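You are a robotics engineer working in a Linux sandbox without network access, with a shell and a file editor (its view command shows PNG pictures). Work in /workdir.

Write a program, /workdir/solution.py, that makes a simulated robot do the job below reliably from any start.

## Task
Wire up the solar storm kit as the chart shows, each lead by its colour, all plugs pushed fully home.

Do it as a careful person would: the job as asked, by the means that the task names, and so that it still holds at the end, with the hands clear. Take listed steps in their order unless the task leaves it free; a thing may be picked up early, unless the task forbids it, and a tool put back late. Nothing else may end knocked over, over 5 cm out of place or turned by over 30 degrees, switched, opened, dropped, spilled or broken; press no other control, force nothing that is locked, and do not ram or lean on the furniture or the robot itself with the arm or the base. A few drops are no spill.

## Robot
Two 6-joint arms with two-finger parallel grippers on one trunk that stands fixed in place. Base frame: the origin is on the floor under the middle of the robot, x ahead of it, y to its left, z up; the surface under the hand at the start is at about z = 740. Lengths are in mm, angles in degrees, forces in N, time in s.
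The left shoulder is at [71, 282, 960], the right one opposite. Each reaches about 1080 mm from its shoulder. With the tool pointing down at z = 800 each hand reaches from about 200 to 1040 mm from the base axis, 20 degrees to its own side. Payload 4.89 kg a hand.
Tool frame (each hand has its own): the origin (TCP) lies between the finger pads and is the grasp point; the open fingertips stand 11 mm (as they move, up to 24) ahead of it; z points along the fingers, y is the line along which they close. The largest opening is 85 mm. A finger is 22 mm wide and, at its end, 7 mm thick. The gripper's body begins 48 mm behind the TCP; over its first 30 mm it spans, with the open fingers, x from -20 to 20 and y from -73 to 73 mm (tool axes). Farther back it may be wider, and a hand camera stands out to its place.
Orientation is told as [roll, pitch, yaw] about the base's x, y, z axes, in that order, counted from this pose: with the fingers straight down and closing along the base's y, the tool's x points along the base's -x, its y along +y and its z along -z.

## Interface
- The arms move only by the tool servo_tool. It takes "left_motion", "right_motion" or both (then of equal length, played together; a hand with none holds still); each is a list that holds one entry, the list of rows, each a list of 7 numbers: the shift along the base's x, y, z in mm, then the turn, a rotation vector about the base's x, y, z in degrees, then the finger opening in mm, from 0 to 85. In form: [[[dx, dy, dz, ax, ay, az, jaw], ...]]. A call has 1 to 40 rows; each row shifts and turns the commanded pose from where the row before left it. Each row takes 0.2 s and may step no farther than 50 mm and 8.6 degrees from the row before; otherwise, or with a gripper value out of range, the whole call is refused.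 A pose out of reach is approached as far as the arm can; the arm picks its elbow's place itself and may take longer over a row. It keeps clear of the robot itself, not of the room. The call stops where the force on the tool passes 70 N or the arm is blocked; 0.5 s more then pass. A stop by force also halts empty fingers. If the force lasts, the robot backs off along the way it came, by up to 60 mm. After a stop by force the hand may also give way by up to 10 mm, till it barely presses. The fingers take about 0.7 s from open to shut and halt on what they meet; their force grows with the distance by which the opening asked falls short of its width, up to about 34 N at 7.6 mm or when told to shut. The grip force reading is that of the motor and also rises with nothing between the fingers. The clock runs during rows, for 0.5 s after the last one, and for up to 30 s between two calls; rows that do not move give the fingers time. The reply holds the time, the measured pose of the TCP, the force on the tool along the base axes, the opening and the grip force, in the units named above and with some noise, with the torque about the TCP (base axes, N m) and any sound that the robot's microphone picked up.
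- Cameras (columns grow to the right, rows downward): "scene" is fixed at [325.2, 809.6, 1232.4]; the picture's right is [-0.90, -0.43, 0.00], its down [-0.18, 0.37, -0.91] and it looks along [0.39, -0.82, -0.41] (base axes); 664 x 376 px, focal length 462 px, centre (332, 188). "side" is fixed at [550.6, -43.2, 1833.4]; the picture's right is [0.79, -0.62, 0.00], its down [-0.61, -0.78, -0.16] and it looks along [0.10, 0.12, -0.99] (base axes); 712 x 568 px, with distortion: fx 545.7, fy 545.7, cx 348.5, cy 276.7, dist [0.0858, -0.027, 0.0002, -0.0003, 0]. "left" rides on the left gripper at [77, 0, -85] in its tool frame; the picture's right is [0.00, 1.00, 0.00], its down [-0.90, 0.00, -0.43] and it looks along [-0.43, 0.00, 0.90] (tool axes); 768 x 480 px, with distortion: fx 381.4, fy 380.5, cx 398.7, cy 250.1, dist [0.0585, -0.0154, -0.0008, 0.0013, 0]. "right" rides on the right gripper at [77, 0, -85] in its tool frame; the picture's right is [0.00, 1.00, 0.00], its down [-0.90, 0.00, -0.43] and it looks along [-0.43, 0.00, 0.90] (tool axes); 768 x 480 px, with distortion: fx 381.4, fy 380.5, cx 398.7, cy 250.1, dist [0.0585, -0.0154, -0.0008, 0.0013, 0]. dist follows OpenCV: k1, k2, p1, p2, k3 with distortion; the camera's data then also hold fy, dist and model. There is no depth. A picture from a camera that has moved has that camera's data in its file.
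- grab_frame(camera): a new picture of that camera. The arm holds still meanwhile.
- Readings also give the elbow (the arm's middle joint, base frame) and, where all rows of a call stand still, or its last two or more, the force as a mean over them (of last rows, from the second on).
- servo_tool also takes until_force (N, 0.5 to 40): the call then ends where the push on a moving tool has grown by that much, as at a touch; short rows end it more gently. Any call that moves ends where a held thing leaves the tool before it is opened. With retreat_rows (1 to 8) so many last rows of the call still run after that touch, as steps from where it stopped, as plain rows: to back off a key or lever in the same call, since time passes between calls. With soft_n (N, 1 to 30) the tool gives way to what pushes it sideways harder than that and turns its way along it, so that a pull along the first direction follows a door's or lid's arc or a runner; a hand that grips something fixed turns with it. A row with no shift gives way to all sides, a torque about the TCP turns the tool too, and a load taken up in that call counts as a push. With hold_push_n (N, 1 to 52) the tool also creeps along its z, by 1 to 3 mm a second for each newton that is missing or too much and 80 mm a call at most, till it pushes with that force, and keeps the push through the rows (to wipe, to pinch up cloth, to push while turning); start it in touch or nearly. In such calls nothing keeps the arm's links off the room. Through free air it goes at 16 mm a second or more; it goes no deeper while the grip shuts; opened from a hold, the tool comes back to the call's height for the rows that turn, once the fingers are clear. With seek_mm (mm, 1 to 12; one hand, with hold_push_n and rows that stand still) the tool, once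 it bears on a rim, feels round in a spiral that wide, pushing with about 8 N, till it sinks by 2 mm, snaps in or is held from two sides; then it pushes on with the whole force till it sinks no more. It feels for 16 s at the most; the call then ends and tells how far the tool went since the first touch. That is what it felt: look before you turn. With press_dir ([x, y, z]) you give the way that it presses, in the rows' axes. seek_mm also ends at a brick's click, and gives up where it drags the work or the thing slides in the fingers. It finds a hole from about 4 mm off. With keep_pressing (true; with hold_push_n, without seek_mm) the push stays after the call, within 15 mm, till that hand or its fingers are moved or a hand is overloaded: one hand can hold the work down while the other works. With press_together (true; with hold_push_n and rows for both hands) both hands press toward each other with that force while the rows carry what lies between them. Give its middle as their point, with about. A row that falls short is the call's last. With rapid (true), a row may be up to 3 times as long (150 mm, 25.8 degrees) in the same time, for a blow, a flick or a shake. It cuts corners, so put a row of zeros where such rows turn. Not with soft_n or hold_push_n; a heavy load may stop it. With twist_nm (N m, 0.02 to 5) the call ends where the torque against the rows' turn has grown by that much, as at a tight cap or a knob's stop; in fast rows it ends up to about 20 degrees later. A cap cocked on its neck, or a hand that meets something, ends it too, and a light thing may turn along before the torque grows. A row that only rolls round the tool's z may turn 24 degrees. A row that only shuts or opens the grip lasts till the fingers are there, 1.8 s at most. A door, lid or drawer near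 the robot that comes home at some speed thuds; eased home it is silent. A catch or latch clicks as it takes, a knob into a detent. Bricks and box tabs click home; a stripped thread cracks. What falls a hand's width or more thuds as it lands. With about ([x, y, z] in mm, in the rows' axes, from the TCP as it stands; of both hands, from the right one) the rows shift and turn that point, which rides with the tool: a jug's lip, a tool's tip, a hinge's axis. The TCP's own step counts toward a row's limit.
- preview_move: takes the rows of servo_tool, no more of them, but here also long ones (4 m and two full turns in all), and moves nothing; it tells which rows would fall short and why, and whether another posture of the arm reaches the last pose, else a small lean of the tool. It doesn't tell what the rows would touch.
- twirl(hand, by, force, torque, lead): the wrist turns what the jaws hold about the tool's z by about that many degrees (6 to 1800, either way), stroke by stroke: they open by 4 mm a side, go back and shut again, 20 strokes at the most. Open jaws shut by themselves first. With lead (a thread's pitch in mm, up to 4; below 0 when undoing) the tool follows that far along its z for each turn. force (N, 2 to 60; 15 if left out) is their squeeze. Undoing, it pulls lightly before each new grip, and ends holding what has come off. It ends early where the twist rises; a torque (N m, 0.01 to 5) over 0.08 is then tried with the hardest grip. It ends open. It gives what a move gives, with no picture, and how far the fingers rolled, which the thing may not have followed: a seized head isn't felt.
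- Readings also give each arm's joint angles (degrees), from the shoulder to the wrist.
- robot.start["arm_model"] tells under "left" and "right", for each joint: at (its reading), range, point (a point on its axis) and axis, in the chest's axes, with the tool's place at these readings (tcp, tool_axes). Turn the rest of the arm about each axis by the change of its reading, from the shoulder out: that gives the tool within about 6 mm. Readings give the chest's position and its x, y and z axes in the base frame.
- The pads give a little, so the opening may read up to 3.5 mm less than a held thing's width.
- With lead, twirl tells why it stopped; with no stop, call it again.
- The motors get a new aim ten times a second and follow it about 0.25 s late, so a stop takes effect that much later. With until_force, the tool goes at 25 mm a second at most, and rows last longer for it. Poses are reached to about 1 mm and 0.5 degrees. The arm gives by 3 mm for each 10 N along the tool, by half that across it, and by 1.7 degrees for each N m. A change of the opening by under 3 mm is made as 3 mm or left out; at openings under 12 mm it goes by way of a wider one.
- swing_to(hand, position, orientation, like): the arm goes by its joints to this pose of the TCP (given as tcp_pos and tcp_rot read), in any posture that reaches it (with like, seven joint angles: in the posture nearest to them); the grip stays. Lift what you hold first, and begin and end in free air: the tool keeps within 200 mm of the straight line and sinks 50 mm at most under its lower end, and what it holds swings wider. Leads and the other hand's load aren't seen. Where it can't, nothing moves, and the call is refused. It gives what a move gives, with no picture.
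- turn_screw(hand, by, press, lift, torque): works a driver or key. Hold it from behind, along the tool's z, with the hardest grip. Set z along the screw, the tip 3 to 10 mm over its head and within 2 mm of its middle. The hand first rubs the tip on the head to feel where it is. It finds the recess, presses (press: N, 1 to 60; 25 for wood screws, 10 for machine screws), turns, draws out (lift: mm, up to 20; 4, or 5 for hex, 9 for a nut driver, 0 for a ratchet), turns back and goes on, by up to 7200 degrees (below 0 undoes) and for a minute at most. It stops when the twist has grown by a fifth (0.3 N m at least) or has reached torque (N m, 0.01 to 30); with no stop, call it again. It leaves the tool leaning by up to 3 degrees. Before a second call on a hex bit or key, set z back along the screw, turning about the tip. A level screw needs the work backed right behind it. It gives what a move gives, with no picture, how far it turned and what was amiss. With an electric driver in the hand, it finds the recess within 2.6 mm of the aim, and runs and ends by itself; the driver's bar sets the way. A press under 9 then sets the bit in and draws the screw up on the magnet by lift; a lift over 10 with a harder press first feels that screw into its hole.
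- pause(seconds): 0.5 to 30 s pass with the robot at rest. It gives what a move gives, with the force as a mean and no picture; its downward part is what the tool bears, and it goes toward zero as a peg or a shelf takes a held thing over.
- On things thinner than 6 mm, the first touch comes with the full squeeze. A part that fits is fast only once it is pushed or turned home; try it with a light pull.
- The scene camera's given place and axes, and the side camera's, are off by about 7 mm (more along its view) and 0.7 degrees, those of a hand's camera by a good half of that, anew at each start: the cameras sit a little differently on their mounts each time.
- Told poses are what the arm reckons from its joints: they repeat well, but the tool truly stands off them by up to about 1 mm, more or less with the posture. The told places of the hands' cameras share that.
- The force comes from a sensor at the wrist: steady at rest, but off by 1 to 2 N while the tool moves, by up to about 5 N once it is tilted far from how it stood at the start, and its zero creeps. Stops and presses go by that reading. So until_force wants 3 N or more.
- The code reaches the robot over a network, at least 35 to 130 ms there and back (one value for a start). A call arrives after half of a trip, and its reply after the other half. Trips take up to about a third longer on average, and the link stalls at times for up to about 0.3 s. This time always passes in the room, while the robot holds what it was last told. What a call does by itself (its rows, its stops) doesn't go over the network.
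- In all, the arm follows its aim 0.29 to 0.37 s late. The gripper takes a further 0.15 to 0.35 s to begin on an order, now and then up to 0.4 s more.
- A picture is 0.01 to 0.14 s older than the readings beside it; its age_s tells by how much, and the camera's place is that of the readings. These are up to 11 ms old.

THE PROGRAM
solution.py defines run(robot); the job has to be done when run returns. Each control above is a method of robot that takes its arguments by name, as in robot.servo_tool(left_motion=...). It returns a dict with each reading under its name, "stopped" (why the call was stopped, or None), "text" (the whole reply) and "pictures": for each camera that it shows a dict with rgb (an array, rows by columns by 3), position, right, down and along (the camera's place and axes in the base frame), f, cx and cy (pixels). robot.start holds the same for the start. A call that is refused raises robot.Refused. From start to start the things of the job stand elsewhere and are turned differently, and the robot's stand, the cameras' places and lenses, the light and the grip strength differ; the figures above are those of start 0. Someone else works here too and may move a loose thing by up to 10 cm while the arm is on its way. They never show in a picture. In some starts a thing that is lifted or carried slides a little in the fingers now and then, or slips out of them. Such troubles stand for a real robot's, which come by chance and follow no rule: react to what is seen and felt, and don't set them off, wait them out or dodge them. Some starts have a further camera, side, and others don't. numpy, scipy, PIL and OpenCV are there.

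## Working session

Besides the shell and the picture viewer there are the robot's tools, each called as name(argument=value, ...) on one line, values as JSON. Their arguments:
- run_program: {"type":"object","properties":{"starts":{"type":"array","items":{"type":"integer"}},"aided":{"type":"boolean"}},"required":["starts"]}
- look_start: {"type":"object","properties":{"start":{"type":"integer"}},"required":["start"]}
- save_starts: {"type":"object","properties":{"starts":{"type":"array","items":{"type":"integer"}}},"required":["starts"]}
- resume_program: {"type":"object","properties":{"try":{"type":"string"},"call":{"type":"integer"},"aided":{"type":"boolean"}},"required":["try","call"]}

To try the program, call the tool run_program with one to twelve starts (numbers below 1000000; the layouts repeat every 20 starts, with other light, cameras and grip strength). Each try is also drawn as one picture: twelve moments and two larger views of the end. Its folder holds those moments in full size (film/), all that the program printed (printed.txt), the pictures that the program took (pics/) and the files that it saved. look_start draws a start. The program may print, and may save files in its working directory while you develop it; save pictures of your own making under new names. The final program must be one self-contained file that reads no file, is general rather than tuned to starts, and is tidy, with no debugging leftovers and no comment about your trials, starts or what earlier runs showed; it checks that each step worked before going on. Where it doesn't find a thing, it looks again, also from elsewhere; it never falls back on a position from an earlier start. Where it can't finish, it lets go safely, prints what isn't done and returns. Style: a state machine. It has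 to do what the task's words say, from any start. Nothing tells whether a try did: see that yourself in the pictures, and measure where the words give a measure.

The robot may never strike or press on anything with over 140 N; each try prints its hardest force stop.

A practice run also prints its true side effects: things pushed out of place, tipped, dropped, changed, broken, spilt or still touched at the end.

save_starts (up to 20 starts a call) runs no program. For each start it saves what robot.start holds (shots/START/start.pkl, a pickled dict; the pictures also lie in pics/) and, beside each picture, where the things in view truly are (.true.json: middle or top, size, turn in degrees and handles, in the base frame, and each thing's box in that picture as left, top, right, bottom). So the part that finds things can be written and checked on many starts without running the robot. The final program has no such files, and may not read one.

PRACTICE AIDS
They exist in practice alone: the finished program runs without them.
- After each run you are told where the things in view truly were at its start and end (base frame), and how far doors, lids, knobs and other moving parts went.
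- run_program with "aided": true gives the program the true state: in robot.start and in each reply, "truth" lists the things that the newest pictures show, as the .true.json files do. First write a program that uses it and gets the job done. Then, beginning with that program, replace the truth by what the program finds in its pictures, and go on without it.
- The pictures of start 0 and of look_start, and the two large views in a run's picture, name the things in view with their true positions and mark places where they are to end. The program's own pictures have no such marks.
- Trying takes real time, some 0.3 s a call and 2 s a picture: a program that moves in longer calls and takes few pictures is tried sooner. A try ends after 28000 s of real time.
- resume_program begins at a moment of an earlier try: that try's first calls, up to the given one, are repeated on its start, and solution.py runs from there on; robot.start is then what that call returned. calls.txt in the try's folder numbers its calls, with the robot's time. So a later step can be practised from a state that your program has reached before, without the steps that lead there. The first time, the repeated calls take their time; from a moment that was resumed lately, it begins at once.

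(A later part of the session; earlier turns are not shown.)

```bash
cd /workdir && cat src/50_arm.py src/60_job.py
```

```text
# ---------------------------------------------------------------- arms

class Arm:
    """One arm with its hand camera. `pos`, `axes` and `jaw` are what it was last told."""

    CAMERA = np.array([77.0, 0.0, -85.0])
    TRAVEL_Z = 880.0

    def __init__(self, robot, side, sounds):
        self.robot, self.side, self.sounds = robot, side, sounds
        self.reply = robot.start
        self.pos, self.axes = self.measured()
        self.jaw = 85.0
        self.mount = np.zeros(6)

    def read(self, name):
        return np.array(self.reply[f"{self.side}_{name}"], float)

    def measured(self):
        return self.read("tcp_pos"), tool_axes(*self.read("tcp_rot"))

    def take_bearings(self):
        """Goes by the measured pose from here on, so that the next move makes up for any straying."""
        self.pos, self.axes = self.measured()

    def listen(self, reply):
        for line in reply["text"].splitlines():
            if line.startswith("heard"):
                self.sounds.extend(re.findall("snap|pop", line))
        return reply

    def servo(self, rows, **options):
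        """Plays the rows; True if they ran to their end."""
        for first in range(0, len(rows), 40):
            motion = {f"{self.side}_motion": [rows[first:first + 40]]}
            self.reply = self.listen(self.robot.servo_tool(**motion, **options))
            cut_short = self.reply["stopped"] or "out of reach" in self.reply["text"]
            if cut_short:
                break
        if cut_short or "hold_push_n" in options:
            self.take_bearings()
        return not cut_short

    def travel(self, poses, jaw=None, step=45.0, rest=0, **options):
        """Goes in straight lines through the poses (place, axes); True if nothing stopped it."""
        self.jaw = self.jaw if jaw is None else float(jaw)
        rows = []
        for pos, axes in poses:
            shift = np.asarray(pos, float) - self.pos
            spin = Rotation.from_matrix(axes @ self.axes.T).as_rotvec(degrees=True)
            count = int(np.ceil(max(np.linalg.norm(shift) / step, np.linalg.norm(spin) / 8.0) - 1e-6))
            rows += [[*(shift / count).tolist(), *(spin / count).tolist(), self.jaw] for _ in range(count)]
            self.pos, self.axes = np.array(pos, float), axes
        return self.servo(rows + [[0.0] * 6 + [self.jaw]] * max(rest, not rows), **options)

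    def move(self, pos, **options):
        return self.travel([(pos, self.axes)], **options)

    def fly(self, pos, axes, jaw):
        """Goes to a pose by way of a height that clears the leads; True if it has come to rest there."""
        def above(place):
            return np.r_[place[:2], max(place[2], self.TRAVEL_Z)]

        def arrived():
            place, turned = self.measured()
            return np.linalg.norm(place - pos) < 2.5 and Rotation.from_matrix(turned @ axes.T).magnitude() < 0.03

        if jaw > self.jaw + 5 and self.pos[2] < self.TRAVEL_Z - 30:  # the fingers don't spread among the cables
            self.move(above(self.pos))
        ran = self.travel([(above(self.pos), self.axes), (above(pos), axes), (pos, axes)], jaw, rest=1)
        if ran and not arrived():
            self.travel([], rest=2)
            self.take_bearings()
            self.travel([(pos, axes)], rest=1)
        self.take_bearings()
        return arrived()

    def grip(self, jaw):
        """Sets the fingers and tells their opening."""
        self.travel([], jaw)
        return float(self.read("opening"))

    def lower(self, pos):
        """Comes down till it touches something; tells how far above pos it stays."""
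        self.move(pos, step=5, until_force=5)
        return self.measured()[0][2] - pos[2]

    def look(self):
        return View(self.listen(self.robot.grab_frame(camera=self.side))["pictures"][self.side], self.mount)

    def look_from(self, camera, axes):
        self.fly(camera - axes @ self.CAMERA, axes, 85)
        return self.look()


# ---------------------------------------------------------------- the job

class State(Enum):
    FIND_KIT = auto()
    READ_CHART = auto()
    MEASURE = auto()
    SURVEY = auto()
    CHOOSE = auto()
    PLAN = auto()
    SLIDE = auto()
    PICK = auto()
    SET_DOWN = auto()
    CARRY = auto()
    INSERT = auto()
    WITHDRAW = auto()
    RELEASE = auto()
    INSPECT = auto()
    FINISH = auto()


class Job:
    """The state machine: each state has a method of its name, which returns the next state."""

    # From where the sockets are measured: the camera's place from the controller's foot, then roll, pitch and yaw.
    SOCKET_VIEWS = {"left": [([-190, 330, 120], (0, -38, -18)), ([-175, 190, 160], (0, -22, 20)),
                             ([-200, 110, 95], (0, -48, -15)), ([-190, -20, 130], (10, -35, 10))],
                    "right": [([-190, -490, 120], (0, -38, 18)), ([-175, -350, 160], (0, -22, -20)),
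                              ([-200, -260, 95], (0, -48, 15)), ([-190, -110, 130], (-10, -35, -8))]}
    # From where a lead is sought: the camera's place from the foot of the devices' faces, and the pitch.
    LEAD_VIEWS = [([-345, 0, 420], -3), ([-280, 90, 400], 4), ([-360, -110, 350], -12),
                  ([-345, 320, 420], -3), ([-345, -320, 420], -3)]
    HOVER = 45.0
    DROOP = 1.0  # of a held plug's pin
    PUSH_N = 24.0
    MAX_SETBACKS = 14  # for one lead

    def __init__(self, robot):
        self.sounds = []
        self.arms = {side: Arm(robot, side, self.sounds) for side in ("left", "right")}
        self.arm = None
        self.controller = self.wiring = self.sockets = None
        self.seated = set()  # sockets whose plug was seen to be home
        self.presses = Counter()  # by socket, how often its plug was pressed again
        self.inspected = False
        self.leads = {}  # by colour, as last seen
        self.whereabouts = {}  # by colour, the y to look at
        self.trouble = {}  # by colour, how hard its best move looked since the last one was made
        self.setbacks = Counter()
        self.refused = {colour: [] for colour in COLOURS}  # places where a grip came to nothing
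        self.colour = self.move = None  # the work in hand
        self.held = None  # the TCP from the middle of the held plug, in the plug's axes

    # ------------------------------------------------------------ helpers

    def park(self, arm):
        aside = 480 if arm.side == "left" else -540
        arm.fly(self.controller + [-260, aside, 260], tool_axes(), 85)

    def use(self, side):
        """Makes one arm the working one, with the other out of its way."""
        if self.arm is not self.arms[side]:
            self.park(self.arms["right" if side == "left" else "left"])
            self.arm = self.arms[side]
        return self.arm

    def side_of(self, sockets):
        return "left" if self.sockets[list(sockets), 1].mean() > self.controller[1] - 20 else "right"

    def colour_of(self, socket):
        return next(colour for colour, pair in self.wiring.items() if socket in pair)

    def unfinished(self):
        return [colour for colour in COLOURS if not (self.wiring and self.seated.issuperset(self.wiring[colour]))]

    def workable(self):
        return [colour for colour in self.unfinished() if self.setbacks[colour] < self.MAX_SETBACKS]

    def is_home(self, plug):
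        """Each further press that a plug has had leaves more of a seeming gap to the camera's error."""
        return plug.pos[0] > home(self.sockets, plug.socket).pos[0] - 3.5 - 0.7 * min(self.presses[plug.socket], 3)

    def setback(self, place=None):
        self.setbacks[self.colour] += 1
        if place is not None:
            self.refused[self.colour].append(flat(place))
        return State.CHOOSE

    def overlook(self, side, y, offset, pitch):
        """Looks down on the table and notes the leads that show well; returns the sight and all leads in it."""
        camera = self.controller + [offset[0], np.clip(y + offset[1] - self.controller[1], -460, 400), offset[2]]
        side = side if abs(camera[1]) < 130 else "left" if camera[1] > 0 else "right"
        sight = Sight(self.use(side).look_from(camera, tool_axes(pitch=pitch)), self.sockets)
        leads = sight.leads({colour: [home(self.sockets, socket) if socket in self.seated else None for socket in pair]
                             for colour, pair in self.wiring.items()})
        for colour, lead in leads.items():
            y = lead.outline().imag.mean()
            if colour not in self.leads or (lead.whole() and abs(y - camera[1]) < 270):
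                self.leads[colour], self.whereabouts[colour] = lead, y
        return sight, leads

    def seek_lead(self):
        """A sight of the lead in hand with all leads in it, if need be from several places; None if it is nowhere."""
        sockets = list(self.wiring[self.colour])
        target = self.sockets[sockets, 1].mean()
        best, first = None, self.setbacks[self.colour] // 3 % 3
        for count, (offset, pitch) in enumerate(self.LEAD_VIEWS[first:] + self.LEAD_VIEWS[:first], 1):
            y = best[1][self.colour].outline().imag.mean() if best else self.whereabouts.get(self.colour, target)
            sight, leads = self.overlook(self.side_of(sockets), 0.8 * y + 0.2 * target, offset, pitch)
            if self.colour in leads and (best is None or leads[self.colour].whole()):
                best = sight, leads
            if best and (best[1][self.colour].whole() or count >= 3):
                break
        return best

    def order_cost(self, order):
        """How many more moves it would take to wire the leads in this order. Those on top had best go first."""
        first = order[0]
        cost = self.trouble.get(first, 0) + 0.3 * max(self.setbacks[first] - 3, 0)
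        cost -= 1.5 * len(self.seated.intersection(self.wiring[first])) + 0.5 * (first == self.colour)
        leads = {colour: self.leads[colour] for colour in order if colour in self.leads}
        for colour, lead in leads.items():
            earlier, later = order[:order.index(colour)], order[order.index(colour) + 1:]
            cost += 5 * len(lead.under().intersection(later))
            cost += 2 * any(other in later for other, _, _ in lead.underpasses)
            clasped = any(colour in leads[other].under() for other in lead.under() & leads.keys())
            cost -= 2 * (clasped and colour == first)
            loops = sum(would_cover(self.sockets[list(self.wiring[other])], lead) for other in earlier)
            way = abs(lead.outline().imag.mean() - self.sockets[list(self.wiring[colour]), 1].mean())
            cost += 0.4 * loops + (0.5 + way / 250) * (loops > 0)
        return cost

    def next_colour(self):
        return min(itertools.permutations(self.workable()), key=self.order_cost)[0]

    def pin_depth(self):
        """How far the held plug's pin is in its socket, going by the hand's place."""
        pos, axes = self.arm.measured()
        middle = pos - axes @ tool_axes(pitch=GRIP_PITCH).T @ self.held
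        return middle[0] - self.move.goal.pos[0] + PIN_LENGTH

    def holding_pose(self, plug, height=0.0):
        """The hand's pose when it holds a plug at its place, or so much above it."""
        return plug.pos + turn(yaw=plug.yaw) @ self.held + height * UP, tool_axes(pitch=GRIP_PITCH, yaw=plug.yaw)

    def holding(self):
        """Whether the fingers' opening lies between a plug's side and its diagonal."""
        return 11.3 < self.arm.read("opening") < 18.8

    def push(self, force):
        """Pushes the held plug straight on; True if it snapped in."""
        way = PIN_LENGTH - self.pin_depth() + force / 3 + 7  # the arm gives a mm for every 3 N
        self.arm.move(self.arm.pos + [way, 0, 0], step=1.25, until_force=force)
        return "snap" in self.sounds

    def feel(self, reach):
        """Feels for the hole with the held plug's pin; True if the plug snapped in."""
        self.arm.servo([[0.0] * 7] * 5, hold_push_n=self.PUSH_N + 2, seek_mm=reach, press_dir=[1, 0, 0])
        return "snap" in self.sounds

    def rock(self, pitches):
        """Pushes a plug that sticks askew at several pitches about its pin, till it is in or slides in the fingers."""
        arm, pivot = self.arm, self.sockets[self.move.goal.socket] + [2, 0, 0]
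        for pitch in pitches:
            axes = tool_axes(pitch=GRIP_PITCH + pitch)
            arm.travel([(pivot + axes @ arm.axes.T @ (arm.pos - pivot), axes)], rest=1, until_force=20)
            if self.push(self.PUSH_N + 8) or self.pin_depth() > PIN_LENGTH + 1.5:
                break

    def look_at_sockets(self, sockets):
        """The plug that sticks in each of these neighbouring sockets, or None."""
        arm = self.use(self.side_of(sockets))
        arm.fly(self.sockets[sockets].mean(0) + [-42, 0, 72], tool_axes(pitch=GRIP_PITCH), 26)
        sight = Sight(arm.look(), self.sockets)
        return {socket: sight.plug_in(self.colour_of(socket), socket) for socket in sockets}

    def press_again(self, plug):
        self.colour, self.move = self.colour_of(plug.socket), Transfer(plug, home(self.sockets, plug.socket))
        self.seated.discard(plug.socket)
        self.presses[plug.socket] += 1
        self.setbacks[self.colour] += 1
        return State.PICK if self.setbacks[self.colour] < self.MAX_SETBACKS else State.CHOOSE

    # ------------------------------------------------------------ states

    def find_kit(self):
        for side, place, pitch in (("left", [560, 200, 1050], -20), ("right", [520, -100, 1050], -20),
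                                   ("left", [470, 300, 1100], -30), ("right", [470, -250, 1100], -30)):
            self.arms[side].fly(place, tool_axes(pitch=pitch), 85)
            self.controller = find_controller(self.arms[side].look())
            if self.controller is not None:
                return State.READ_CHART
        print("The kit's controller was not found.")
        return State.FINISH

    def read_chart(self):
        for side, offset in (("left", [-120, -20, 350]), ("left", [-100, -110, 340]),
                             ("right", [-130, -150, 370]), ("right", [-100, -60, 330])):
            self.use(side).fly(self.controller + offset, tool_axes(pitch=-58), 85)
            self.wiring = read_chart(self.arm.look(), self.controller)
            if self.wiring is not None:
                return State.MEASURE
        print("The chart could not be read.")
        return State.FINISH

    def measure(self):
        guess = self.controller + np.c_[np.zeros(10), SOCKET_SPACING, np.full(10, SOCKET_HEIGHT)]
        views = [(side, self.use(side).look_from(self.controller + offset, tool_axes(*angles)))
                 for side, stations in self.SOCKET_VIEWS.items() for offset, angles in stations]
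        self.sockets, mounts, counts = measure_sockets(views, guess)
        for offset, angles in (([-170, 40, 70], (0, -40, -12)), ([-150, -40, 110], (0, -28, 12))):
            missing = np.flatnonzero(counts < 2)
            for socket in missing:
                arm = self.use(self.side_of([socket]))
                views.append((arm.side, arm.look_from(guess[socket] + offset, tool_axes(*angles))))
            if len(missing):
                self.sockets, mounts, counts = measure_sockets(views, guess)
        if not counts.all():
            print("Sockets not found:", ", ".join(SOCKETS[k] for k in np.flatnonzero(counts == 0)))
            return State.FINISH
        for side, arm in self.arms.items():
            arm.mount = mounts[side]
        return State.SURVEY

    def survey(self):
        for side, aside in (("right", -250), ("left", 130)):
            self.overlook(side, self.controller[1] + aside, *self.LEAD_VIEWS[0])
        return State.CHOOSE

    def choose(self):
        if "pop" in self.sounds:
            return State.INSPECT
        if not self.workable():
            return State.FINISH if self.inspected else State.INSPECT
        self.colour = self.next_colour()
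        return State.PLAN

    def plan(self):
        colour, setbacks, weighed = self.colour, self.setbacks[self.colour], self.colour in self.trouble
        cost, found = np.inf, self.seek_lead()
        if found is not None:
            planner = Planner(*found, colour, self.wiring, self.seated, self.refused[colour], max(setbacks - 4, 0))
            cost, self.move = planner.best_move(0.6 + 0.3 * setbacks)
        self.trouble[colour] = np.clip(cost - 1.2, 0, 7)
        if np.isinf(cost):
            return self.setback()
        if not weighed and self.next_colour() != colour:
            return State.CHOOSE
        self.trouble.clear()
        self.inspected = False
        spare = {side: spare_reach(side, *self.move.wrists()) for side in self.arms}
        nearer = self.side_of(self.wiring[colour])
        self.use(nearer if spare[nearer] > 0 else max(spare, key=spare.get))
        return State.SLIDE if isinstance(self.move, Slide) else State.PICK

    def slide(self):
        arm, pull = self.arm, self.move
        up = (CABLE_GRIP_Z - CABLE_Z) * UP
        if not arm.fly(pull.start + up + self.HOVER * UP, tool_axes(yaw=pull.start_yaw), 26):
            return self.setback(pull.start)
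        start = Sight(arm.look(), self.sockets).cable_near(self.colour, pull.start, pull.start_yaw)
        if start is None:
            return self.setback(pull.start)
        arm.move(start + up + 25 * UP)
        if arm.lower(start + up) > 3.5 or not 0.15 < arm.grip(0) < 6:
            arm.grip(26)
            return self.setback(pull.start)
        axes, lift = tool_axes(yaw=pull.end_yaw), pull.lift * UP
        if arm.travel([(arm.pos + lift, arm.axes), (pull.end + up + lift, axes)], step=20):
            arm.lower(pull.end + up + UP)
        arm.grip(26)
        self.whereabouts[self.colour] += 0.6 * (pull.end[1] - self.whereabouts[self.colour])
        return self.setback()

    def pick(self):
        arm, plug, self.held = self.arm, self.move.plug, GRIP
        if not arm.fly(*self.holding_pose(plug, self.HOVER), 22):
            return self.setback(plug.pos)
        if plug.socket is None:
            plug = Sight(arm.look(), self.sockets).refit(self.colour, plug)
            if plug.match < 0.5:
                return self.setback(self.move.plug.pos)
            self.move.plug = plug
        arm.travel([self.holding_pose(plug, 28)])
        if arm.lower(self.holding_pose(plug)[0]) < 3.5:
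            arm.grip(0)
        if not self.holding():
            arm.grip(22)
            return self.setback(plug.pos)
        self.held = (arm.measured()[0] - plug.pos) @ turn(yaw=plug.yaw) * [1, 0, 1]  # the fingers centre it
        if plug.socket is not None:
            return State.WITHDRAW if self.move.goal.socket is None else State.INSERT
        arm.move(arm.pos - 5 * UP, step=2.5)  # pressed to the table, a plug that lay aslant comes level
        return State.SET_DOWN if self.move.goal.socket is None else State.CARRY

    def set_down(self):
        arm, goal, lift = self.arm, self.move.goal, self.move.lift
        raised = np.r_[arm.pos[:2], self.holding_pose(goal, lift)[0][2]]
        arm.travel([(raised, arm.axes), self.holding_pose(goal, lift), self.holding_pose(goal, 20)], step=20)
        arm.lower(np.r_[arm.pos[:2], self.holding_pose(goal)[0][2]])
        arm.grip(24)
        self.whereabouts[self.colour] += 0.4 * (goal.pos[1] - self.whereabouts[self.colour])
        return self.setback()

    def carry(self):
        arm, goal = self.arm, self.move.goal
        lifted = arm.pos + self.move.lift * UP
        clear = np.r_[min(lifted[0], goal.pos[0] - 100), lifted[1:]]
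        seat, axes = self.holding_pose(goal, self.DROOP)
        poses = [(lifted, arm.axes)] + [(clear, arm.axes)] * int(abs(self.move.plug.yaw) > 25)
        poses += [(seat + [-80, 0, 45], axes), (seat + [-34, 0, 12], axes), (seat + [-22, 0, 0], axes)]
        arrived = arm.travel(poses, step=30, rest=1)
        if arrived:
            arm.take_bearings()
            arrived = arm.travel([(seat + [-16, 0, 0], axes)])
        self.whereabouts[self.colour] += 0.4 * (goal.pos[1] - self.whereabouts[self.colour])
        if not self.holding():
            arm.grip(26)
            return self.setback()
        return State.INSERT if arrived else State.WITHDRAW

    def insert(self):
        self.sounds[:] = [sound for sound in self.sounds if sound != "snap"]
        if self.push(self.PUSH_N) or self.pin_depth() > PIN_LENGTH - 1.5:
            return State.RELEASE
        if self.holding() and self.pin_depth() > 2.5 and self.push(self.PUSH_N + 8):
            return State.RELEASE
        height, entered = self.arm.pos[2], np.clip(self.pin_depth() + 2.5, 2.5, 5.5)
        for reach in (4, 8):
            if self.holding() and self.pin_depth() < entered and self.feel(reach):
                return State.RELEASE
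        if not self.holding():
            return State.RELEASE
        if self.pin_depth() < entered:
            return State.WITHDRAW
        self.rock((0, 6, -6) if self.arm.pos[2] < height - 1.5 else (0, -6, -12, 5))
        return State.RELEASE

    def withdraw(self):
        arm, plug = self.arm, self.move.plug
        back = np.r_[min(arm.pos[0], self.sockets[:, 0].mean() - 60), arm.pos[1:]]
        arm.travel([(back, arm.axes), (back + [-60, 0, 45], arm.axes)], step=12)
        if not self.holding():
            arm.grip(26)
            return self.setback()
        self.seated.discard(plug.socket)
        self.move.goal = plug if plug.socket is None else laid_before(plug)
        self.refused[self.colour].append(flat(self.move.goal.pos))
        return State.SET_DOWN

    def release(self):
        socket = self.move.goal.socket
        self.arm.grip(26)
        self.arm.move(self.arm.pos + [-16, 0, 50], step=25)
        plug = Sight(self.arm.look(), self.sockets).plug_in(self.colour, socket)
        if plug is None:
            return self.setback()
        if not self.is_home(plug) or ("snap" not in self.sounds and self.move.plug.socket is None):
            return self.press_again(plug)
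        self.seated.add(socket)
        return State.CHOOSE

    def inspect(self):
        self.sounds.clear()
        waiting = sorted(self.seated, reverse=self.arm.side == "right")
        while waiting:
            group = [socket for socket in waiting if gap(self.sockets[socket], self.sockets[waiting[0]]) < 145]
            waiting = waiting[len(group):]
            for socket, plug in self.look_at_sockets(group).items():
                if plug is None:
                    self.seated.discard(socket)
                    self.leads.pop(self.colour_of(socket), None)
                    self.setbacks[self.colour_of(socket)] += 1
                elif not self.is_home(plug):
                    return self.press_again(plug)
        self.inspected = True
        return State.CHOOSE

    def finish(self):
        if self.arm is not None:
            if self.arm.jaw == 0:
                self.arm.lower(np.r_[self.arm.pos[:2], PLUG_Z + GRIP[2]])
                self.arm.grip(26)
            self.park(self.arm)
        for colour in self.unfinished():
            print(f"Not done: the {colour} lead is not plugged in at both ends.")


def run(robot):
    job, state = Job(robot), State.FIND_KIT
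    while state is not State.FINISH:
        try:
            state = getattr(job, state.name.lower())()
        except robot.Refused as refusal:
            print(f"Stopped in {state.name}: {refusal}")
            state = State.FINISH
    job.finish()
```

```bash
cd /workdir && cat dbg.py; cat mont.py; cat mkresume.py; cat n.sh; cat ok.py; ls runs/021_start255/pics | head -80 | tr '\n' ' '; sed -n 20,75p runs/021_start255/calls.txt | tr '\n' ';'
```

```text
# ---- development wrapper (not part of the final program)
import pickle as _pickle, time as _time, traceback as _tb
_LOG = []; _TAG = [""]; _NOTE = []; _SPY = []; _PLANS = []
class _Spy:
    def __init__(s, robot):
        s._r = robot; s.start = robot.start; s.Refused = robot.Refused; s.clock = 0; s._keep("start", {}, robot.start); _SPY.append(s)
    def _keep(s, name, k, r):
        e = {a: b for a, b in r.items() if a not in ("pictures", "arm_model")}
        e["pictures"] = {c: dict(p, rgb=cv2.imencode(".png", np.asarray(p["rgb"], np.uint8))[1]) for c, p in r.get("pictures", {}).items()}
        s.clock = r.get("clock", s.clock)
        for l in r.get("text", "").splitlines():
            if l.startswith("heard"): _NOTE.append("<" + l[7:] + ">")
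        if r.get("stopped") and "until_force" not in k: _NOTE.append("[" + r["stopped"][15:70] + "]")
        _LOG.append(dict(call=name, args=k, reply=e, tag=_TAG[0]))
    def __getattr__(s, name):
        f = getattr(s._r, name)
        def g(**k):
            r = f(**k); s._keep(name, k, r); return r
        return g
def _wrap(cls, name, fmt):
    f = getattr(cls, name)
    def g(s, *a, **k):
        r = f(s, *a, **k); _NOTE.append(fmt(s, a, r)); return r
    setattr(cls, name, g)
def _rel(S, p): return "%d,%d" % (S.face_x - p[0], p[1] - S.sockets[3, 1])
def _mv(S, m):
    if m is None: return "-"
    if isinstance(m, Slide): return "slide%s %s>%s" % ("^" * (m.lift > 20), _rel(S, m.start), _rel(S, m.end))
    return "%s>%s" % (_rel(S, m.plug.pos), "#%d" % m.goal.socket if m.goal.socket is not None else "%s@%d" % (_rel(S, m.goal.pos), m.goal.yaw))
def _bm(s, a, r):
    m = r[1]
    _PLANS.append(dict(n=len(_LOG) - 1, colour=s.lead.colour, seated=set(_JOB[0].seated), refused=s.refused, leeway=s.leeway, detour=a[0],
                       move=m and ((m.start, m.end) if isinstance(m, Slide) else (m.plug.pos, m.goal.pos))))
    return "{%s u:%s} %.2f %s" % (" ".join("in" if p.socket is not None else "%s@%d%s" % (_rel(s.sight, p.pos), p.yaw, "" if p.match else "?") for p in s.lead.plugs), "".join(c[0] for c in s.lead.under()), r[0], _mv(s.sight, m))
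_JOB = []
_wrap(Planner, "best_move", _bm)
_wrap(Job, "survey", lambda s, a, r: _JOB.append(s) or " ".join(c[0] + "".join("<" + u[0] for u in l.under()) for c, l in s.leads.items()))
_wrap(Sight, "refit", lambda s, a, r: "fit%.2f/%.0f" % (r.match, gap(r.pos, a[1].pos)))
_wrap(Sight, "plug_in", lambda s, a, r: "%d:none" % a[1] if r is None else "%d:%.1f" % (a[1], r.pos[0] - s.sockets[a[1], 0] + 14))
_wrap(Arm, "lower", lambda s, a, r: "low%.1f" % r if abs(r) > 1.2 else "")
_wrap(Arm, "grip", lambda s, a, r: "g%.1f" % r if a[0] == 0 else "")
_wrap(Job, "push", lambda s, a, r: "push%.1f" % s.pin_depth())
_wrap(Job, "feel", lambda s, a, r: "feel%.1f(%.1f,%.1f)" % (s.pin_depth(), *(s.arm.pos - s.move.goal.pos - s.held)[1:]))
def _state(name):
    f = getattr(Job, name)
    def g(s):
        _TAG[0] = "%s %s" % (name, s.colour); n = len(_LOG); r = f(s)
        if name == "measure": _pickle.dump((s.sockets, {k: a.mount for k, a in s.arms.items()}), open("cal.pkl", "wb"))
        t = " ".join(x for x in _NOTE if x); _NOTE.clear()
        if name != "choose":
            with open("notes.txt", "a") as o:
                o.write("\n%d %ds %s %s " % (n, _SPY[0].clock, (s.colour or "-")[0].upper(), name) if name in ("plan", "inspect", "finish", "find_kit", "survey") else "| %s " % name); o.write(t + " ")
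        return r
    setattr(Job, name, g)
for _s in State: _state(_s.name.lower())
_run = run
def run(robot):
    t = _time.time(); c = _time.process_time()
    try: _run(_Spy(robot))
    except Exception: print(_tb.format_exc()[-900:])
    finally:
        _pickle.dump(_LOG, open("log.pkl", "wb"))
        _pickle.dump(_PLANS, open("plans.pkl", "wb"))
        open("time.txt", "w").write("real %.0f cpu %.0f\n" % (_time.time() - t, _time.process_time() - c))
import sys,cv2,numpy as np,os
def mont(files,out,cols,scale=1.0,labels=None):
    ims=[]
    for i,f in enumerate(files):
        im=cv2.imread(f) if isinstance(f,str) else f
        if im is None: continue
        if scale!=1: im=cv2.resize(im,None,fx=scale,fy=scale,interpolation=cv2.INTER_AREA if scale<1 else cv2.INTER_CUBIC)
        im=im.copy()
        cv2.putText(im,str(labels[i]) if labels else (f[-28:] if isinstance(f,str) else str(i)),(3,14),0,0.5,(255,255,0),1)
        ims.append(im)
    h=max(i.shape[0] for i in ims); w=max(i.shape[1] for i in ims)
    rows=(len(ims)+cols-1)//cols
    M=np.zeros((rows*h,cols*w,3),np.uint8)
    for k,im in enumerate(ims):
        M[k//cols*h:k//cols*h+im.shape[0],k%cols*w:k%cols*w+im.shape[1]]=im
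    cv2.imwrite(out,M)
if __name__=='__main__':
    mont(sys.argv[4:],sys.argv[1],int(sys.argv[2]),float(sys.argv[3]))
from tr import *
r,n=sys.argv[1],int(sys.argv[2]); d='runs/'+r; so,m=pickle.load(open(d+'/cal.pkl','rb'))[:2]
seated={int(k) for line in open(d+'/notes.txt').read().split('\n')[2:] if int(line.split()[0])<n-7 for k in re.findall(r'release (\d):-?\d',line)}
open('solution.py','w').write(open('final.py').read()+open('dbg.py').read()+'''
def _fk(s):
    s.sockets=np.array(%r); s.controller=s.sockets[3]-[0,0,SOCKET_HEIGHT]; s.wiring=%r; s.seated=%r
    for k,v in %r.items(): s.arms[k].mount=np.array(v); s.arms[k].jaw=float(min(85,s.arms[k].read("opening")))
    _pickle.dump((s.sockets, {k: a.mount for k, a in s.arms.items()}), open("cal.pkl", "wb"))
    return State.SURVEY
Job.find_kit=_fk
'''%(so.tolist(),W,seated,{k:v.tolist() for k,v in m.items()})); print(seated)
for r in "$@"; do echo "== $r"; cat runs/*_start$r/notes.txt | sed 's/  */ /g; s/| carry | insert//; s/| release/rel/; s/\[5 ([a-z]* hand): it sank[^]]*\] *//g; s/ plan / /; s/fit1.00/f/; s/| pick/pk/; s/<snap>/!/g; s/\([0-9]\)s \([A-Z]\)/\1s \2/' | grep -v '^[0-9]* [0-9]*s [A-Z] *$' | awk 'NR>2' | cut -c1-${W:-190}; done
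import glob,re,sys
# compact verdicts from notes
for d in sorted(glob.glob('runs/%s_*'%sys.argv[1])):
    t=open(d+'/notes.txt').read()
    print(d[-9:],'slides',t.count('| slide'),'walks',t.count('| set_down')-t.count('| withdraw'),'withdraw',t.count('| withdraw'),'picks',t.count('| pick'),'feel',t.count('feel'),'pop',t.count('pop'),'thud',t.count('thud'),'none',t.count(':none'),re.findall(r'(\d+)s . finish',t),open(d+'/printed.txt').read()[:100].strip())
000_left.json 000_left.png 000_right.json 000_right.png 000_scene.json 000_scene.png 000_side.json 000_side.png 002_left.json 002_left.png 006_left.json 006_left.png 008_left.json 008_left.png 011_left.json 011_left.png 013_left.json 013_left.png 015_left.json 015_left.png 020_right.json 020_right.png 022_right.json 022_right.png 025_right.json 025_right.png 027_right.json 027_right.png 030_right.json 030_right.png 034_left.json 034_left.png 036_left.json 036_left.png 039_left.json 039_left.png 050_left.json 050_left.png 054_right.json 054_right.png 057_right.json 057_right.png 069_right.json 069_right.png 072_right.json 072_right.png 074_right.json 074_right.png 087_right.json 087_right.png 089_right.json 089_right.png 092_right.json 092_right.png 104_right.json 104_right.png 106_right.json 106_right.png 108_right.json 108_right.png 120_right.json 120_right.png 123_right.json 123_right.png 125_right.json 125_right.png 132_right.json 132_right.png 134_right.json 134_right.png 145_right.json 145_right.png 147_right.json 147_right.png 158_right.json 158_right.png 161_right.json 161_right.png 163_right.json 163_right.png 20 27.8 s grab_frame;21 30.1 s servo_tool;22 30.2 s grab_frame;23 36.9 s servo_tool;24 36.9 s grab_frame;25 39.9 s servo_tool;26 42.5 s servo_tool;27 42.5 s grab_frame;28 44.8 s servo_tool;29 44.8 s grab_frame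;30 47.9 s servo_tool;31 48.0 s grab_frame;32 49.0 s servo_tool;33 50.8 s servo_tool;34 52.3 s servo_tool;35 54.6 s servo_tool;36 57.8 s servo_tool;37 59.5 s servo_tool;38 61.0 s servo_tool;39 62.9 s servo_tool;40 63.0 s grab_frame;41 67.0 s servo_tool;42 69.7 s servo_tool;43 69.8 s grab_frame;44 73.1 s servo_tool;45 73.2 s grab_frame;46 74.3 s servo_tool;47 76.2 s servo_tool;48 78.0 s servo_tool;49 79.1 s servo_tool;50 82.0 s servo_tool;51 83.0 s servo_tool;52 87.8 s servo_tool;53 89.2 s servo_tool;54 90.5 s servo_tool;55 90.5 s grab_frame;56 93.3 s servo_tool;57 93.4 s grab_frame;58 96.9 s servo_tool;59 96.9 s grab_frame;60 98.0 s servo_tool;61 99.9 s servo_tool;62 101.5 s servo_tool;63 102.6 s servo_tool;64 105.9 s servo_tool;65 106.9 s servo_tool;66 111.5 s servo_tool;67 112.8 s servo_tool;68 114.2 s servo_tool;69 114.2 s grab_frame;70 117.1 s servo_tool;71 117.1 s grab_frame;72 120.2 s servo_tool;73 120.2 s grab_frame;74 121.3 s servo_tool;75 123.2 s servo_tool;
```

```bash
cd /workdir && ls runs/021_start255/pics/*.png | xargs -n1 basename | tr '\n' ' '; P=runs/021_start255/pics; python mont.py v/a255.png 3 0.62 $P/036_left.png $P/039_left.png $P/050_left.png $P/054_right.png $P/072_right.png $P/089_right.png $P/106_right.png $P/123_right.png $P/132_right.png $P/145_right.png $P/161_right.png $P/163_right.png
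```

```text
000_left.png 000_right.png 000_scene.png 000_side.png 002_left.png 006_left.png 008_left.png 011_left.png 013_left.png 015_left.png 020_right.png 022_right.png 025_right.png 027_right.png 030_right.png 034_left.png 036_left.png 039_left.png 050_left.png 054_right.png 057_right.png 069_right.png 072_right.png 074_right.png 087_right.png 089_right.png 092_right.png 104_right.png 106_right.png 108_right.png 120_right.png 123_right.png 125_right.png 132_right.png 134_right.png 145_right.png 147_right.png 158_right.png 161_right.png 163_right.png 174_right.png 178_left.png 180_left.png 191_left.png 193_left.png 195_left.png 206_left.png 209_left.png 211_left.png 213_left.png 215_left.png 218_right.png 222_left.png 224_left.png 226_left.png 228_left.png 231_right.png 235_left.png 237_left.png 239_left.png 242_right.png 246_left.png 248_left.png 250_left.png 252_left.png 255_right.png 259_left.png 261_left.png 263_left.png 265_left.png 268_right.png 271_left.png 274_left.png 276_left.png 279_right.png 282_left.png 284_left.png 286_left.png 289_left.png 292_right.png 295_left.png 297_left.png 299_left.png 301_left.png 305_right.png 308_left.png 310_left.png 312_left.png 314_left.png 316_left.png 318_left.png 322_right.png 325_left.png 327_left.png 329_left.png 331_left.png 334_right.png 338_left.png 340_left.png 342_left.png 344_left.png 347_right.png 350_left.png 352_left.png 354_left.png 358_right.png 361_left.png 363_left.png 365_left.png 367_left.png 370_right.png 373_left.png 376_left.png 379_right.png 381_right.png 383_right.png 
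```

```bash
cd /workdir && cat src/40_colour.py src/42_leads.py; cat tr.py
```

```text
# ---------------------------------------------------------------- the leads' colours

def against_wood(view, face_x):
    """The logarithm of each pixel's red, green and blue over those of the wood near it."""
    tint = np.log(cv2.GaussianBlur(view.rgb, (0, 0), 0.6) + 8)
    height, width = tint.shape[:2]
    pixels = np.mgrid[2:height:4, 2:width:4][::-1].reshape(2, -1).T
    small = tint[2::4, 2::4]
    depth = face_x - view.on_plane(pixels, TABLE_Z * UP, UP)[:, 0].reshape(small.shape[:2])
    table = (depth > 5) & (depth < TABLE_DEPTH - 10)
    table &= small[..., 0] > np.percentile(small[table, 0], 70) - 0.7
    off = small - np.median(small[table], axis=0)
    wood = table & (abs(off[..., 0] - off[..., 1]) < 0.15) & (abs(off[..., 2] - off[..., 1]) < 0.25)
    spread = 18 * view.focal[0] / (view.pos[2] - TABLE_Z) / 4
    weight = cv2.GaussianBlur(wood.astype(np.float32), (0, 0), spread)[..., None]
    total = cv2.GaussianBlur(small * wood[..., None], (0, 0), spread) + 0.02 * np.median(small[wood], axis=0)
    return tint - cv2.resize(total / (weight + 0.02), (width, height))


def colour_scores(view, face_x):
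    """For each pixel and each of COLOURS, 0 to 1: how well it shows that colour."""
    red, green, blue = np.moveaxis(against_wood(view, face_x), -1, 0)
    warm, cool = red - green, blue - green
    sallow = ramp(-cool - 1.6 * warm, 0.1, 0.27) * ramp(cool, 0.22, 0.12)
    pale_yellow = sallow * ramp(red, -0.04, 0.02) * ramp(green, 0.03, 0.1)
    ridge = np.minimum(green, green - ndimage.grey_opening(green, (1, 13)))  # stands out across the wood's grain
    glaring = ramp(view.rgb[..., :2].min(-1), 236, 248) * ramp(ridge, 0.05, 0.1)
    glaring_yellow = ndimage.maximum_filter(glaring, 3) * ramp(ndimage.maximum_filter(cool, 3), 0.13, 0.08)
    deep_yellow = ramp(-cool - 2 * np.maximum(abs(warm) - 0.08, 0), 0.2, 0.5) * ramp(green, -0.7, -0.3)
    return np.stack([ramp(warm + np.minimum(cool + 0.1, 0), 0.12, 0.35) * ramp(red, -0.7, -0.4),
                     np.maximum.reduce([pale_yellow, glaring_yellow, deep_yellow]),
                     ramp(cool, 0.06, 0.18) * ramp(green, 0.0, 0.1) * ramp(red, -0.15, -0.04) * (1 - sallow),
                     ramp(-warm - 1.5 * np.maximum(cool, 0), 0.15, 0.45) * ramp(-red, 0.03, 0.15),
                     ramp(np.minimum(cool, -2 * warm), 0.3, 0.7) * ramp(-red, 0.1, 0.3)], -1)

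# ---------------------------------------------------------------- plugs and cables in a picture

@dataclass
class Plug:
    pos: np.ndarray
    yaw: float
    match: float = 1.0
    socket: int = None  # the socket that it sits in

    def at(self, along):
        return self.pos + along * ahead(self.yaw)


def home(sockets, socket):
    """A plug that is home in a socket."""
    return Plug(sockets[socket] - [PLUG_HALF[0], 0, 0], 0.0, 1.0, socket)


def plug_probes(margin):
    """Points in a plug's own axes: on its top, on its tail, `margin` outside its edges, beyond its pin."""
    top = np.array([[a, b, PLUG_HALF[2]] for a in np.linspace(-12.5, 12.5, 7) for b in (-4.8, 0, 4.8)])
    tail = np.array([[a, 0.0, 1.5] for a in (-19, -22, -25, -29, -33, -37)])
    rim = []
    for axis, count in enumerate((7, 5, 3)):
        for t, *sides in itertools.product(np.linspace(-0.9, 0.9, count), (-1, 1), (-1, 1)):
            rim.append(np.insert(np.delete(PLUG_HALF + margin, axis) * sides, axis, t * PLUG_HALF[axis]))
    rim += [[a, side * (4.5 + margin), 0.0] for a in (-21, -25) for side in (-1, 1)]
    beyond = np.array([[a, b, 0.0] for a in (29, 34) for b in (-4, 0, 4)])
    return top, tail, np.array(rim), beyond


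def hidden_by_plug(points, eye, margin):
    """Which points (in a plug's axes) lie on a line from the eye through its body or tail."""
    rays = points - eye
    hidden = np.zeros(len(points), bool)
    for middle, half in (([0, 0, 0], PLUG_HALF), ([-26, 0, 0], np.array([12.0, 3.5, 3.5]))):
        cuts = (np.array([-half - 0.7 * margin, half + 0.7 * margin]) + middle - eye)[:, None] / (rays + 1e-9)
        hidden |= cuts.min(0).max(1) < cuts.max(0).min(1)
    return hidden


def fit_plug(view, body, cable, guess, yaws, shifts, margin):
    """The best match of a level plug among the guess's turns and shifts, in a body's and a cable's colour scores."""
    top, tail, rim, beyond = plug_probes(margin)
    places, yaws = guess.pos + shifts, guess.yaw + np.asarray(yaws, float)
    matches = []
    for yaw in yaws:
        axes = turn(yaw=yaw)
        around = rim[~hidden_by_plug(rim, (view.pos - guess.pos) @ axes, margin)]
        on_top, on_tail, beside, in_front = (
            view.sample(image, places[:, None] + probes @ axes.T).mean(1)
            for image, probes in ((body, top), (cable, tail), (body, around), (cable, beyond)))
        matches.append(on_top * (0.5 + 0.5 * on_tail) - beside - 0.3 * in_front)
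    matches = np.array(matches)
    turned, shifted = np.unravel_index(matches.argmax(), matches.shape)
    weights = np.clip(matches - matches.max() + 0.04, 0, None)
    weights *= np.outer(abs(yaws - yaws[turned]) < 10, gap(places, places[shifted]) < 5)
    weights /= weights.sum()
    return Plug(weights.sum(0) @ places, wrap(weights.sum(1) @ yaws), matches.max())


def square(reach, step):
    ticks = np.arange(-reach, reach + step / 2, step)
    return grid(np.zeros(3), [1, 0, 0], [0, 1, 0], ticks, ticks).reshape(-1, 3)


def resample(line, step):
    run = np.r_[0, np.cumsum(abs(np.diff(line)))]
    return np.interp(np.arange(0, run[-1] + 1e-6, step), run, line)


def crossings(lines, other):
    """For each pair of segments of a line (or each of several) and another: +1 or -1 by how they cross, else 0."""
    along, across = np.diff(lines)[..., None], np.diff(other)
    offset = other[:-1] - lines[..., :-1, None]
    slant = (along.conj() * across).imag + 1e-9
    here, there = (offset.conj() * across).imag / slant, (offset.conj() * along).imag / slant
    return np.sign(slant) * (here >= 0) * (here < 1) * (there >= 0) * (there < 1)


@dataclass
class Lead:
    """A lead as seen: its left and right plug, the cable between them, and where others lie over it."""
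    colour: str
    plugs: list
    path: np.ndarray  # a place x + iy for each mm
    underpasses: list  # for each: the upper lead's colour, the place, and +1 or -1 by the way they cross

    def whole(self):
        return all(plug.match > 0 for plug in self.plugs) and len(self.path) > 0.65 * CABLE_LENGTH

    def outline(self):
        """The lead from pin to pin."""
        first, last = ([flat(plug.at(PLUG_HALF[0] + 4))] if plug.socket is None else [] for plug in self.plugs)
        return resample(np.r_[first, self.path, last], 3.0)

    def passes_under(self, colour):
        """How often it passes under another lead; in and out again counts as never."""
        return sum(sign for upper, _, sign in self.underpasses if upper == colour)

    def under(self):
        """The colours that it would take along if lifted."""
        return {colour for colour in COLOURS if self.passes_under(colour)}

    def runs_rightward(self):
        """Whether the first plug belongs on the left if the loop is to stay untwisted."""
        line = self.outline()
        area = (line.conj() * np.roll(line, -1)).imag.sum() / 2
        return area + 30 * (line[0] - line[-1]).imag > 0


class Sight:
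    """What one picture shows of the leads, mapped onto the plane of the table."""

    CELL = 2.0

    def __init__(self, view, sockets):
        self.view, self.sockets = view, sockets
        self.face_x = sockets[:, 0].mean()
        scores = colour_scores(view, self.face_x)
        self.scores = {colour: np.ascontiguousarray(scores[..., k]) for k, colour in enumerate(COLOURS)}
        ends = np.clip(view.pos[1] + np.array([-520, 520]), *(sockets[3, 1] + np.array(TABLE_ENDS)))
        self.points = grid([self.face_x, 0, CABLE_Z], [-1, 0, 0], [0, 1, 0],
                           np.arange(0, TABLE_DEPTH + 110, self.CELL), np.arange(*ends, self.CELL))
        self.depth = self.face_x - self.points[..., 0]
        self.unseen = (view.sample(np.zeros_like(scores[..., 0]), self.points, 1.0) > 0) | (self.depth < 8)
        self.overhang = self.depth > TABLE_DEPTH - 7
        self.maps = {colour: self.colour_map(colour) for colour in COLOURS}

    def tones(self, points):
        """Warmth, coolness and lightness where a 2-D grid of points falls."""
        red, green, blue = np.moveaxis(np.log(self.view.sample(self.view.rgb, points) + 8), -1, 0)
        return np.stack([red - green, 0.7 * (blue - green), 0.5 * (red + green)], -1)

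    def colour_map(self, colour):
        """A colour's scores by cell. Against the floor, only what looks just like the lead on the table counts."""
        scores = self.view.sample(self.scores[colour], self.points) * ~self.unseen
        sure = (scores > 0.9) & (self.depth > 30) & ~self.overhang
        if not sure.any():
            return scores * ~self.overhang
        tones = cv2.GaussianBlur(self.tones(self.points), (0, 0), 0.6)
        unlike = np.linalg.norm(tones - np.median(tones[sure], axis=0), axis=-1)
        return scores * np.where(self.overhang, ramp(unlike, 0.5, 0.25), 1)

    def body_scores(self, colour):
        """In a glare, a yellow plug's top is white."""
        return np.clip(self.scores[colour] + self.scores["white"] * (colour == "yellow"), 0, 1)

    def read(self, cells, places):
        """A map's values at places x + iy."""
        offset = (np.asarray(places) - flat(self.points[0, 0])) / self.CELL
        values = ndimage.map_coordinates(cells, [-offset.real.ravel(), offset.imag.ravel()], order=1, mode="nearest")
        return values.reshape(offset.shape)

    def behind(self, point):
        """The place on the map that a point hides from the camera."""
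        ray = point - self.view.pos
        return flat(point + ray * (CABLE_Z - point[2]) / ray[2])

    def tail(self, plug):
        """Where on the map a plug's cable begins, and the way it runs."""
        start = self.behind(plug.at(-PLUG_TAIL))
        return start, unit_way(start - self.behind(plug.pos))

    def refit(self, colour, plug):
        """A plug found anew from close by, near where it was thought to be."""
        body, cable = self.body_scores(colour), self.scores[colour]
        plug = fit_plug(self.view, body, cable, plug, np.arange(-24, 25, 6), square(16, 2), 3.0)
        return fit_plug(self.view, body, cable, plug, np.arange(-6, 6.1, 1.5), square(3, 0.5), 1.0)

    def plug_in(self, colour, socket):
        """The plug of a colour that sticks in a socket, home or not; None if there is none."""
        scores = self.scores[colour]
        shifts = grid(np.zeros(3), [1, 0, 0], [0, 1, 0], np.arange(-12, 4.1, 0.5), np.arange(-2, 2.1, 0.5))
        plug = fit_plug(self.view, scores, scores, home(self.sockets, socket), [0], shifts.reshape(-1, 3), 1.0)
        return Plug(plug.pos, 0.0, plug.match, socket) if plug.match > 0.35 else None

    def cable_near(self, colour, point, yaw):
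        """The middle of the cable that runs along yaw within 15 mm beside a point; None if there is none."""
        offsets = np.arange(-15, 15.1, 0.5)
        strip = grid(point, ahead(yaw), ahead(yaw + 90), np.arange(-3, 3.1), offsets)
        labels, count = ndimage.label(self.view.sample(self.scores[colour], strip).mean(0) > 0.4)
        middles = [offsets[labels == k].mean() for k in range(1, count + 1)]
        return point + min(middles, key=abs) * ahead(yaw + 90) if middles else None

    def loose_plugs(self, colour):
        """The plugs of a colour that lie on the table, the best match first."""
        body, cable = self.body_scores(colour), self.scores[colour]
        points = self.points + (PLUG_Z + PLUG_HALF[2] - CABLE_Z) * UP
        tops = self.view.sample(body, points)
        thick, broad = (cv2.GaussianBlur(tops, (0, 0), size / self.CELL) for size in (4.5, 18))
        thick *= (self.depth > 11) & (self.depth < TABLE_DEPTH - 14) & ~self.unseen
        thick *= cv2.dilate(self.maps[colour], np.ones((15, 15))) > 0.5
        peaks = np.argwhere((thick == ndimage.maximum_filter(thick, 13)) & (thick > 0.5))
        found = []
        for row, column in sorted(peaks, key=lambda peak: broad[tuple(peak)] - thick[tuple(peak)])[:7]:
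            plug = Plug(points[row, column] - PLUG_HALF[2] * UP, 0.0)
            plug = fit_plug(self.view, body, cable, plug, np.arange(0, 360, 15), square(9, 3), 4.0)
            found.append(fit_plug(self.view, body, cable, plug, np.arange(-9, 10, 3), square(3, 1), 2.0))
        plugs = []
        for plug in sorted(found, key=lambda p: -p.match):
            if plug.match > 0.57 and all(gap(plug.pos, other.pos) > 18 for other in plugs):
                plugs.append(plug)
        return plugs

    def follow(self, colour, plug, goals=()):
        """The way of a cable from a plug, to the tail of one of the goals if it gets there, else as far as it shows.

        Many ways are grown step by step; each gains on the cable's colour and loses on bare table and in bends.
        """
        step, bends = 6.0, np.array([0, 5, -5, 11, -11, 19, -19, 30, -30])
        hidden = np.maximum(np.max([m for c, m in self.maps.items() if c != colour], axis=0), self.unseen)
        gains = np.maximum(self.maps[colour], np.maximum(0.42 * hidden, 0.3 * self.overhang))
        gains = cv2.GaussianBlur(gains.astype(np.float32), (0, 0), 1.0) - 0.45
        start, way = self.tail(plug)
        places, ways, totals = np.array([start]), np.array([way]), np.zeros(1)
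        history, best = [], (0.0, 0, 0)
        while len(history) * step < 1.18 * CABLE_LENGTH:
            parents = np.repeat(np.arange(len(places)), len(bends))
            ways = np.outer(ways, facing(bends)).ravel()
            places = places[parents] + step * ways
            totals = np.add.outer(totals, -0.5 * (bends / 30) ** 2).ravel() + self.read(gains, places)
            order = np.argsort(-totals)
            bins = np.round(places / 2.5) + np.round(heading(ways) / 12) / 64
            kept = order[np.sort(np.unique(bins[order], return_index=True)[1])[:250]]
            places, ways, totals = places[kept], ways[kept], totals[kept]
            history.append((places, parents[kept]))
            worth = totals + sum(10 * ramp(abs(places - end), 9, 4) * ((ways / back).real < -0.6)
                                 for end, back in map(self.tail, goals))
            best = max(best, (worth.max(), len(history), worth.argmax()))
        path, index = [], best[2]
        for places, parents in history[:best[1]][::-1]:
            path.append(places[index])
            index = parents[index]
        return resample(np.array([start] + path[::-1]), 1.0)

    def lead(self, colour, left, right):
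        """A lead, or None, given the plug or None in either of its sockets. A plug not made out has the match 0."""
        plugs = ([plug for plug in (left, right) if plug] + self.loose_plugs(colour))[:2]
        if not plugs:
            return None
        path = self.follow(colour, plugs[0], plugs[1:])
        if len(plugs) == 2 and abs(path[-1] - self.tail(plugs[1])[0]) > 9:
            back = self.follow(colour, plugs[1], plugs[:1])
            if abs(back[-1] - path[0]) < 9:
                path = back[::-1]
            elif len(path) + len(back) < CABLE_LENGTH + 70 or plugs[1].match > 0.85:
                path = resample(np.r_[path, back[max(CABLE_LENGTH - len(path), 30)::-1]], 1.0)
            else:
                plugs.pop()
        if len(plugs) == 1:
            if self.face_x - path[-1].real > TABLE_DEPTH - 16:  # the rest hangs over the edge
                path = np.r_[path, path[-1] - np.arange(1, CABLE_LENGTH + 40 - len(path))]
            if len(path) < 100:
                return None
            guess = Plug(lying(path[-14], PLUG_Z), heading(path[-1] - path[-36]), 0.0)
            plug = fit_plug(self.view, self.body_scores(colour), self.scores[colour], guess,
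                            np.arange(-30, 31, 6), square(12, 2), 2.0)
            plugs.append(plug if plug.match > 0.57 and self.face_x - plug.pos[0] < TABLE_DEPTH - 14 else guess)
            path = path[:-40]
        lead = Lead(colour, plugs, path, [])
        return lead if left or (not right and lead.runs_rightward()) else Lead(colour, plugs[::-1], path[::-1], [])

    def lies_on_top(self, line, other, place):
        """Whether a line shows its own colour where it crosses another, rather than the other's."""
        def tone(places):
            return np.median(self.tones(lying(places)[None])[0], axis=0)

        def tone_nearby(own, foreign):
            distance = abs(own - place) + 200 * (abs(own[:, None] - foreign).min(1) < 7)
            return tone(own[np.argsort(distance)[:10]])

        both = np.r_[resample(line, 0.5), resample(other, 0.5)]
        seen = tone(both[abs(both - place) < 2.5])
        misses = [np.linalg.norm((seen - tone_nearby(*pair)) * [1, 1, 0.4]) for pair in ((line, other), (other, line))]
        return misses[0] < misses[1]

    def leads(self, seated):
        """All leads that show, with their underpasses, given by colour the plug or None in either socket."""
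        leads = [lead for lead in (self.lead(colour, *seated[colour]) for colour in COLOURS) if lead]
        for one, two in itertools.combinations(leads, 2):
            line, other = one.outline(), two.outline()
            signs = crossings(line, other)
            for k, j in np.argwhere(signs):
                pieces = np.linspace(line[k], line[k + 1], 7)[:, None], np.linspace(other[j], other[j + 1], 7)
                place = pieces[0][abs(pieces[0] - pieces[1]).min(1).argmin(), 0]
                if self.lies_on_top(line, other, place):
                    two.underpasses.append((one.colour, place, -signs[k, j]))
                else:
                    one.underpasses.append((two.colour, place, signs[k, j]))
        return {lead.colour: lead for lead in leads}
from lib import *
import sys,re,time
W={'yellow':(0,2),'red':(1,3),'green':(4,5),'white':(6,8),'blue':(7,9)}
def sight(r,n):
    r='*_start'+r; L=load(r); so,m=cal(r)[:2]; n=next(k for k in range(int(n),len(L)) if L[k]['call']=='grab_frame'); d=rundir(r)
    seated={int(k) for line in open(d+'/notes.txt').read().split('\n')[2:] if int(line.split()[0])<n-7 for k in re.findall(r'release (\d):-?\d',line)}
    S=Sight(picof(L[n],m)[1],so)
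    return S,seated,{c:[home(so,k) if k in seated else None for k in W[c]] for c in W}
def draw(S,leads,y0=None,w=700):
    y0=S.view.pos[1]+w/2 if y0 is None else y0
    P=grid([S.face_x,y0,CABLE_Z],[-1,0,0],[0,-1,0],np.arange(0,380.),np.arange(0,w*1.)); im=bgr(S.view.sample(S.view.rgb,P))
    px=lambda z:np.stack([y0-np.imag(z),S.face_x-np.real(z)],-1).round().astype(np.int32)
    for l in leads.values():
        cv2.polylines(im,[px(l.outline())],False,(0,0,0),1)
        for p in l.plugs: cv2.circle(im,tuple(px(flat(p.pos)).tolist()),2,(0,0,0) if p.match else (255,0,255),-1 if p.match else 4)
        for c,pl,sg in l.underpasses: cv2.circle(im,tuple(px(pl).tolist()),10,PAL[COLOURS.index(c)].tolist(),2)
    return im,px
if __name__=='__main__':
    ims=[];lab=[]
    for a in sys.argv[3:]:
        S,seated,sp=sight(*a.split(':')); t=time.time(); leads=S.leads(sp); t=time.time()-t
        ims.append(draw(S,leads)[0]); lab.append(a+' '+' '.join('%s%d%s'%(c[0],len(l.path),''.join('<'+x[0] for x in l.under())) for c,l in leads.items()))
    print('%.1fs'%t); mont(ims,'v/a.png',int(sys.argv[1]),float(sys.argv[2]),lab)
```

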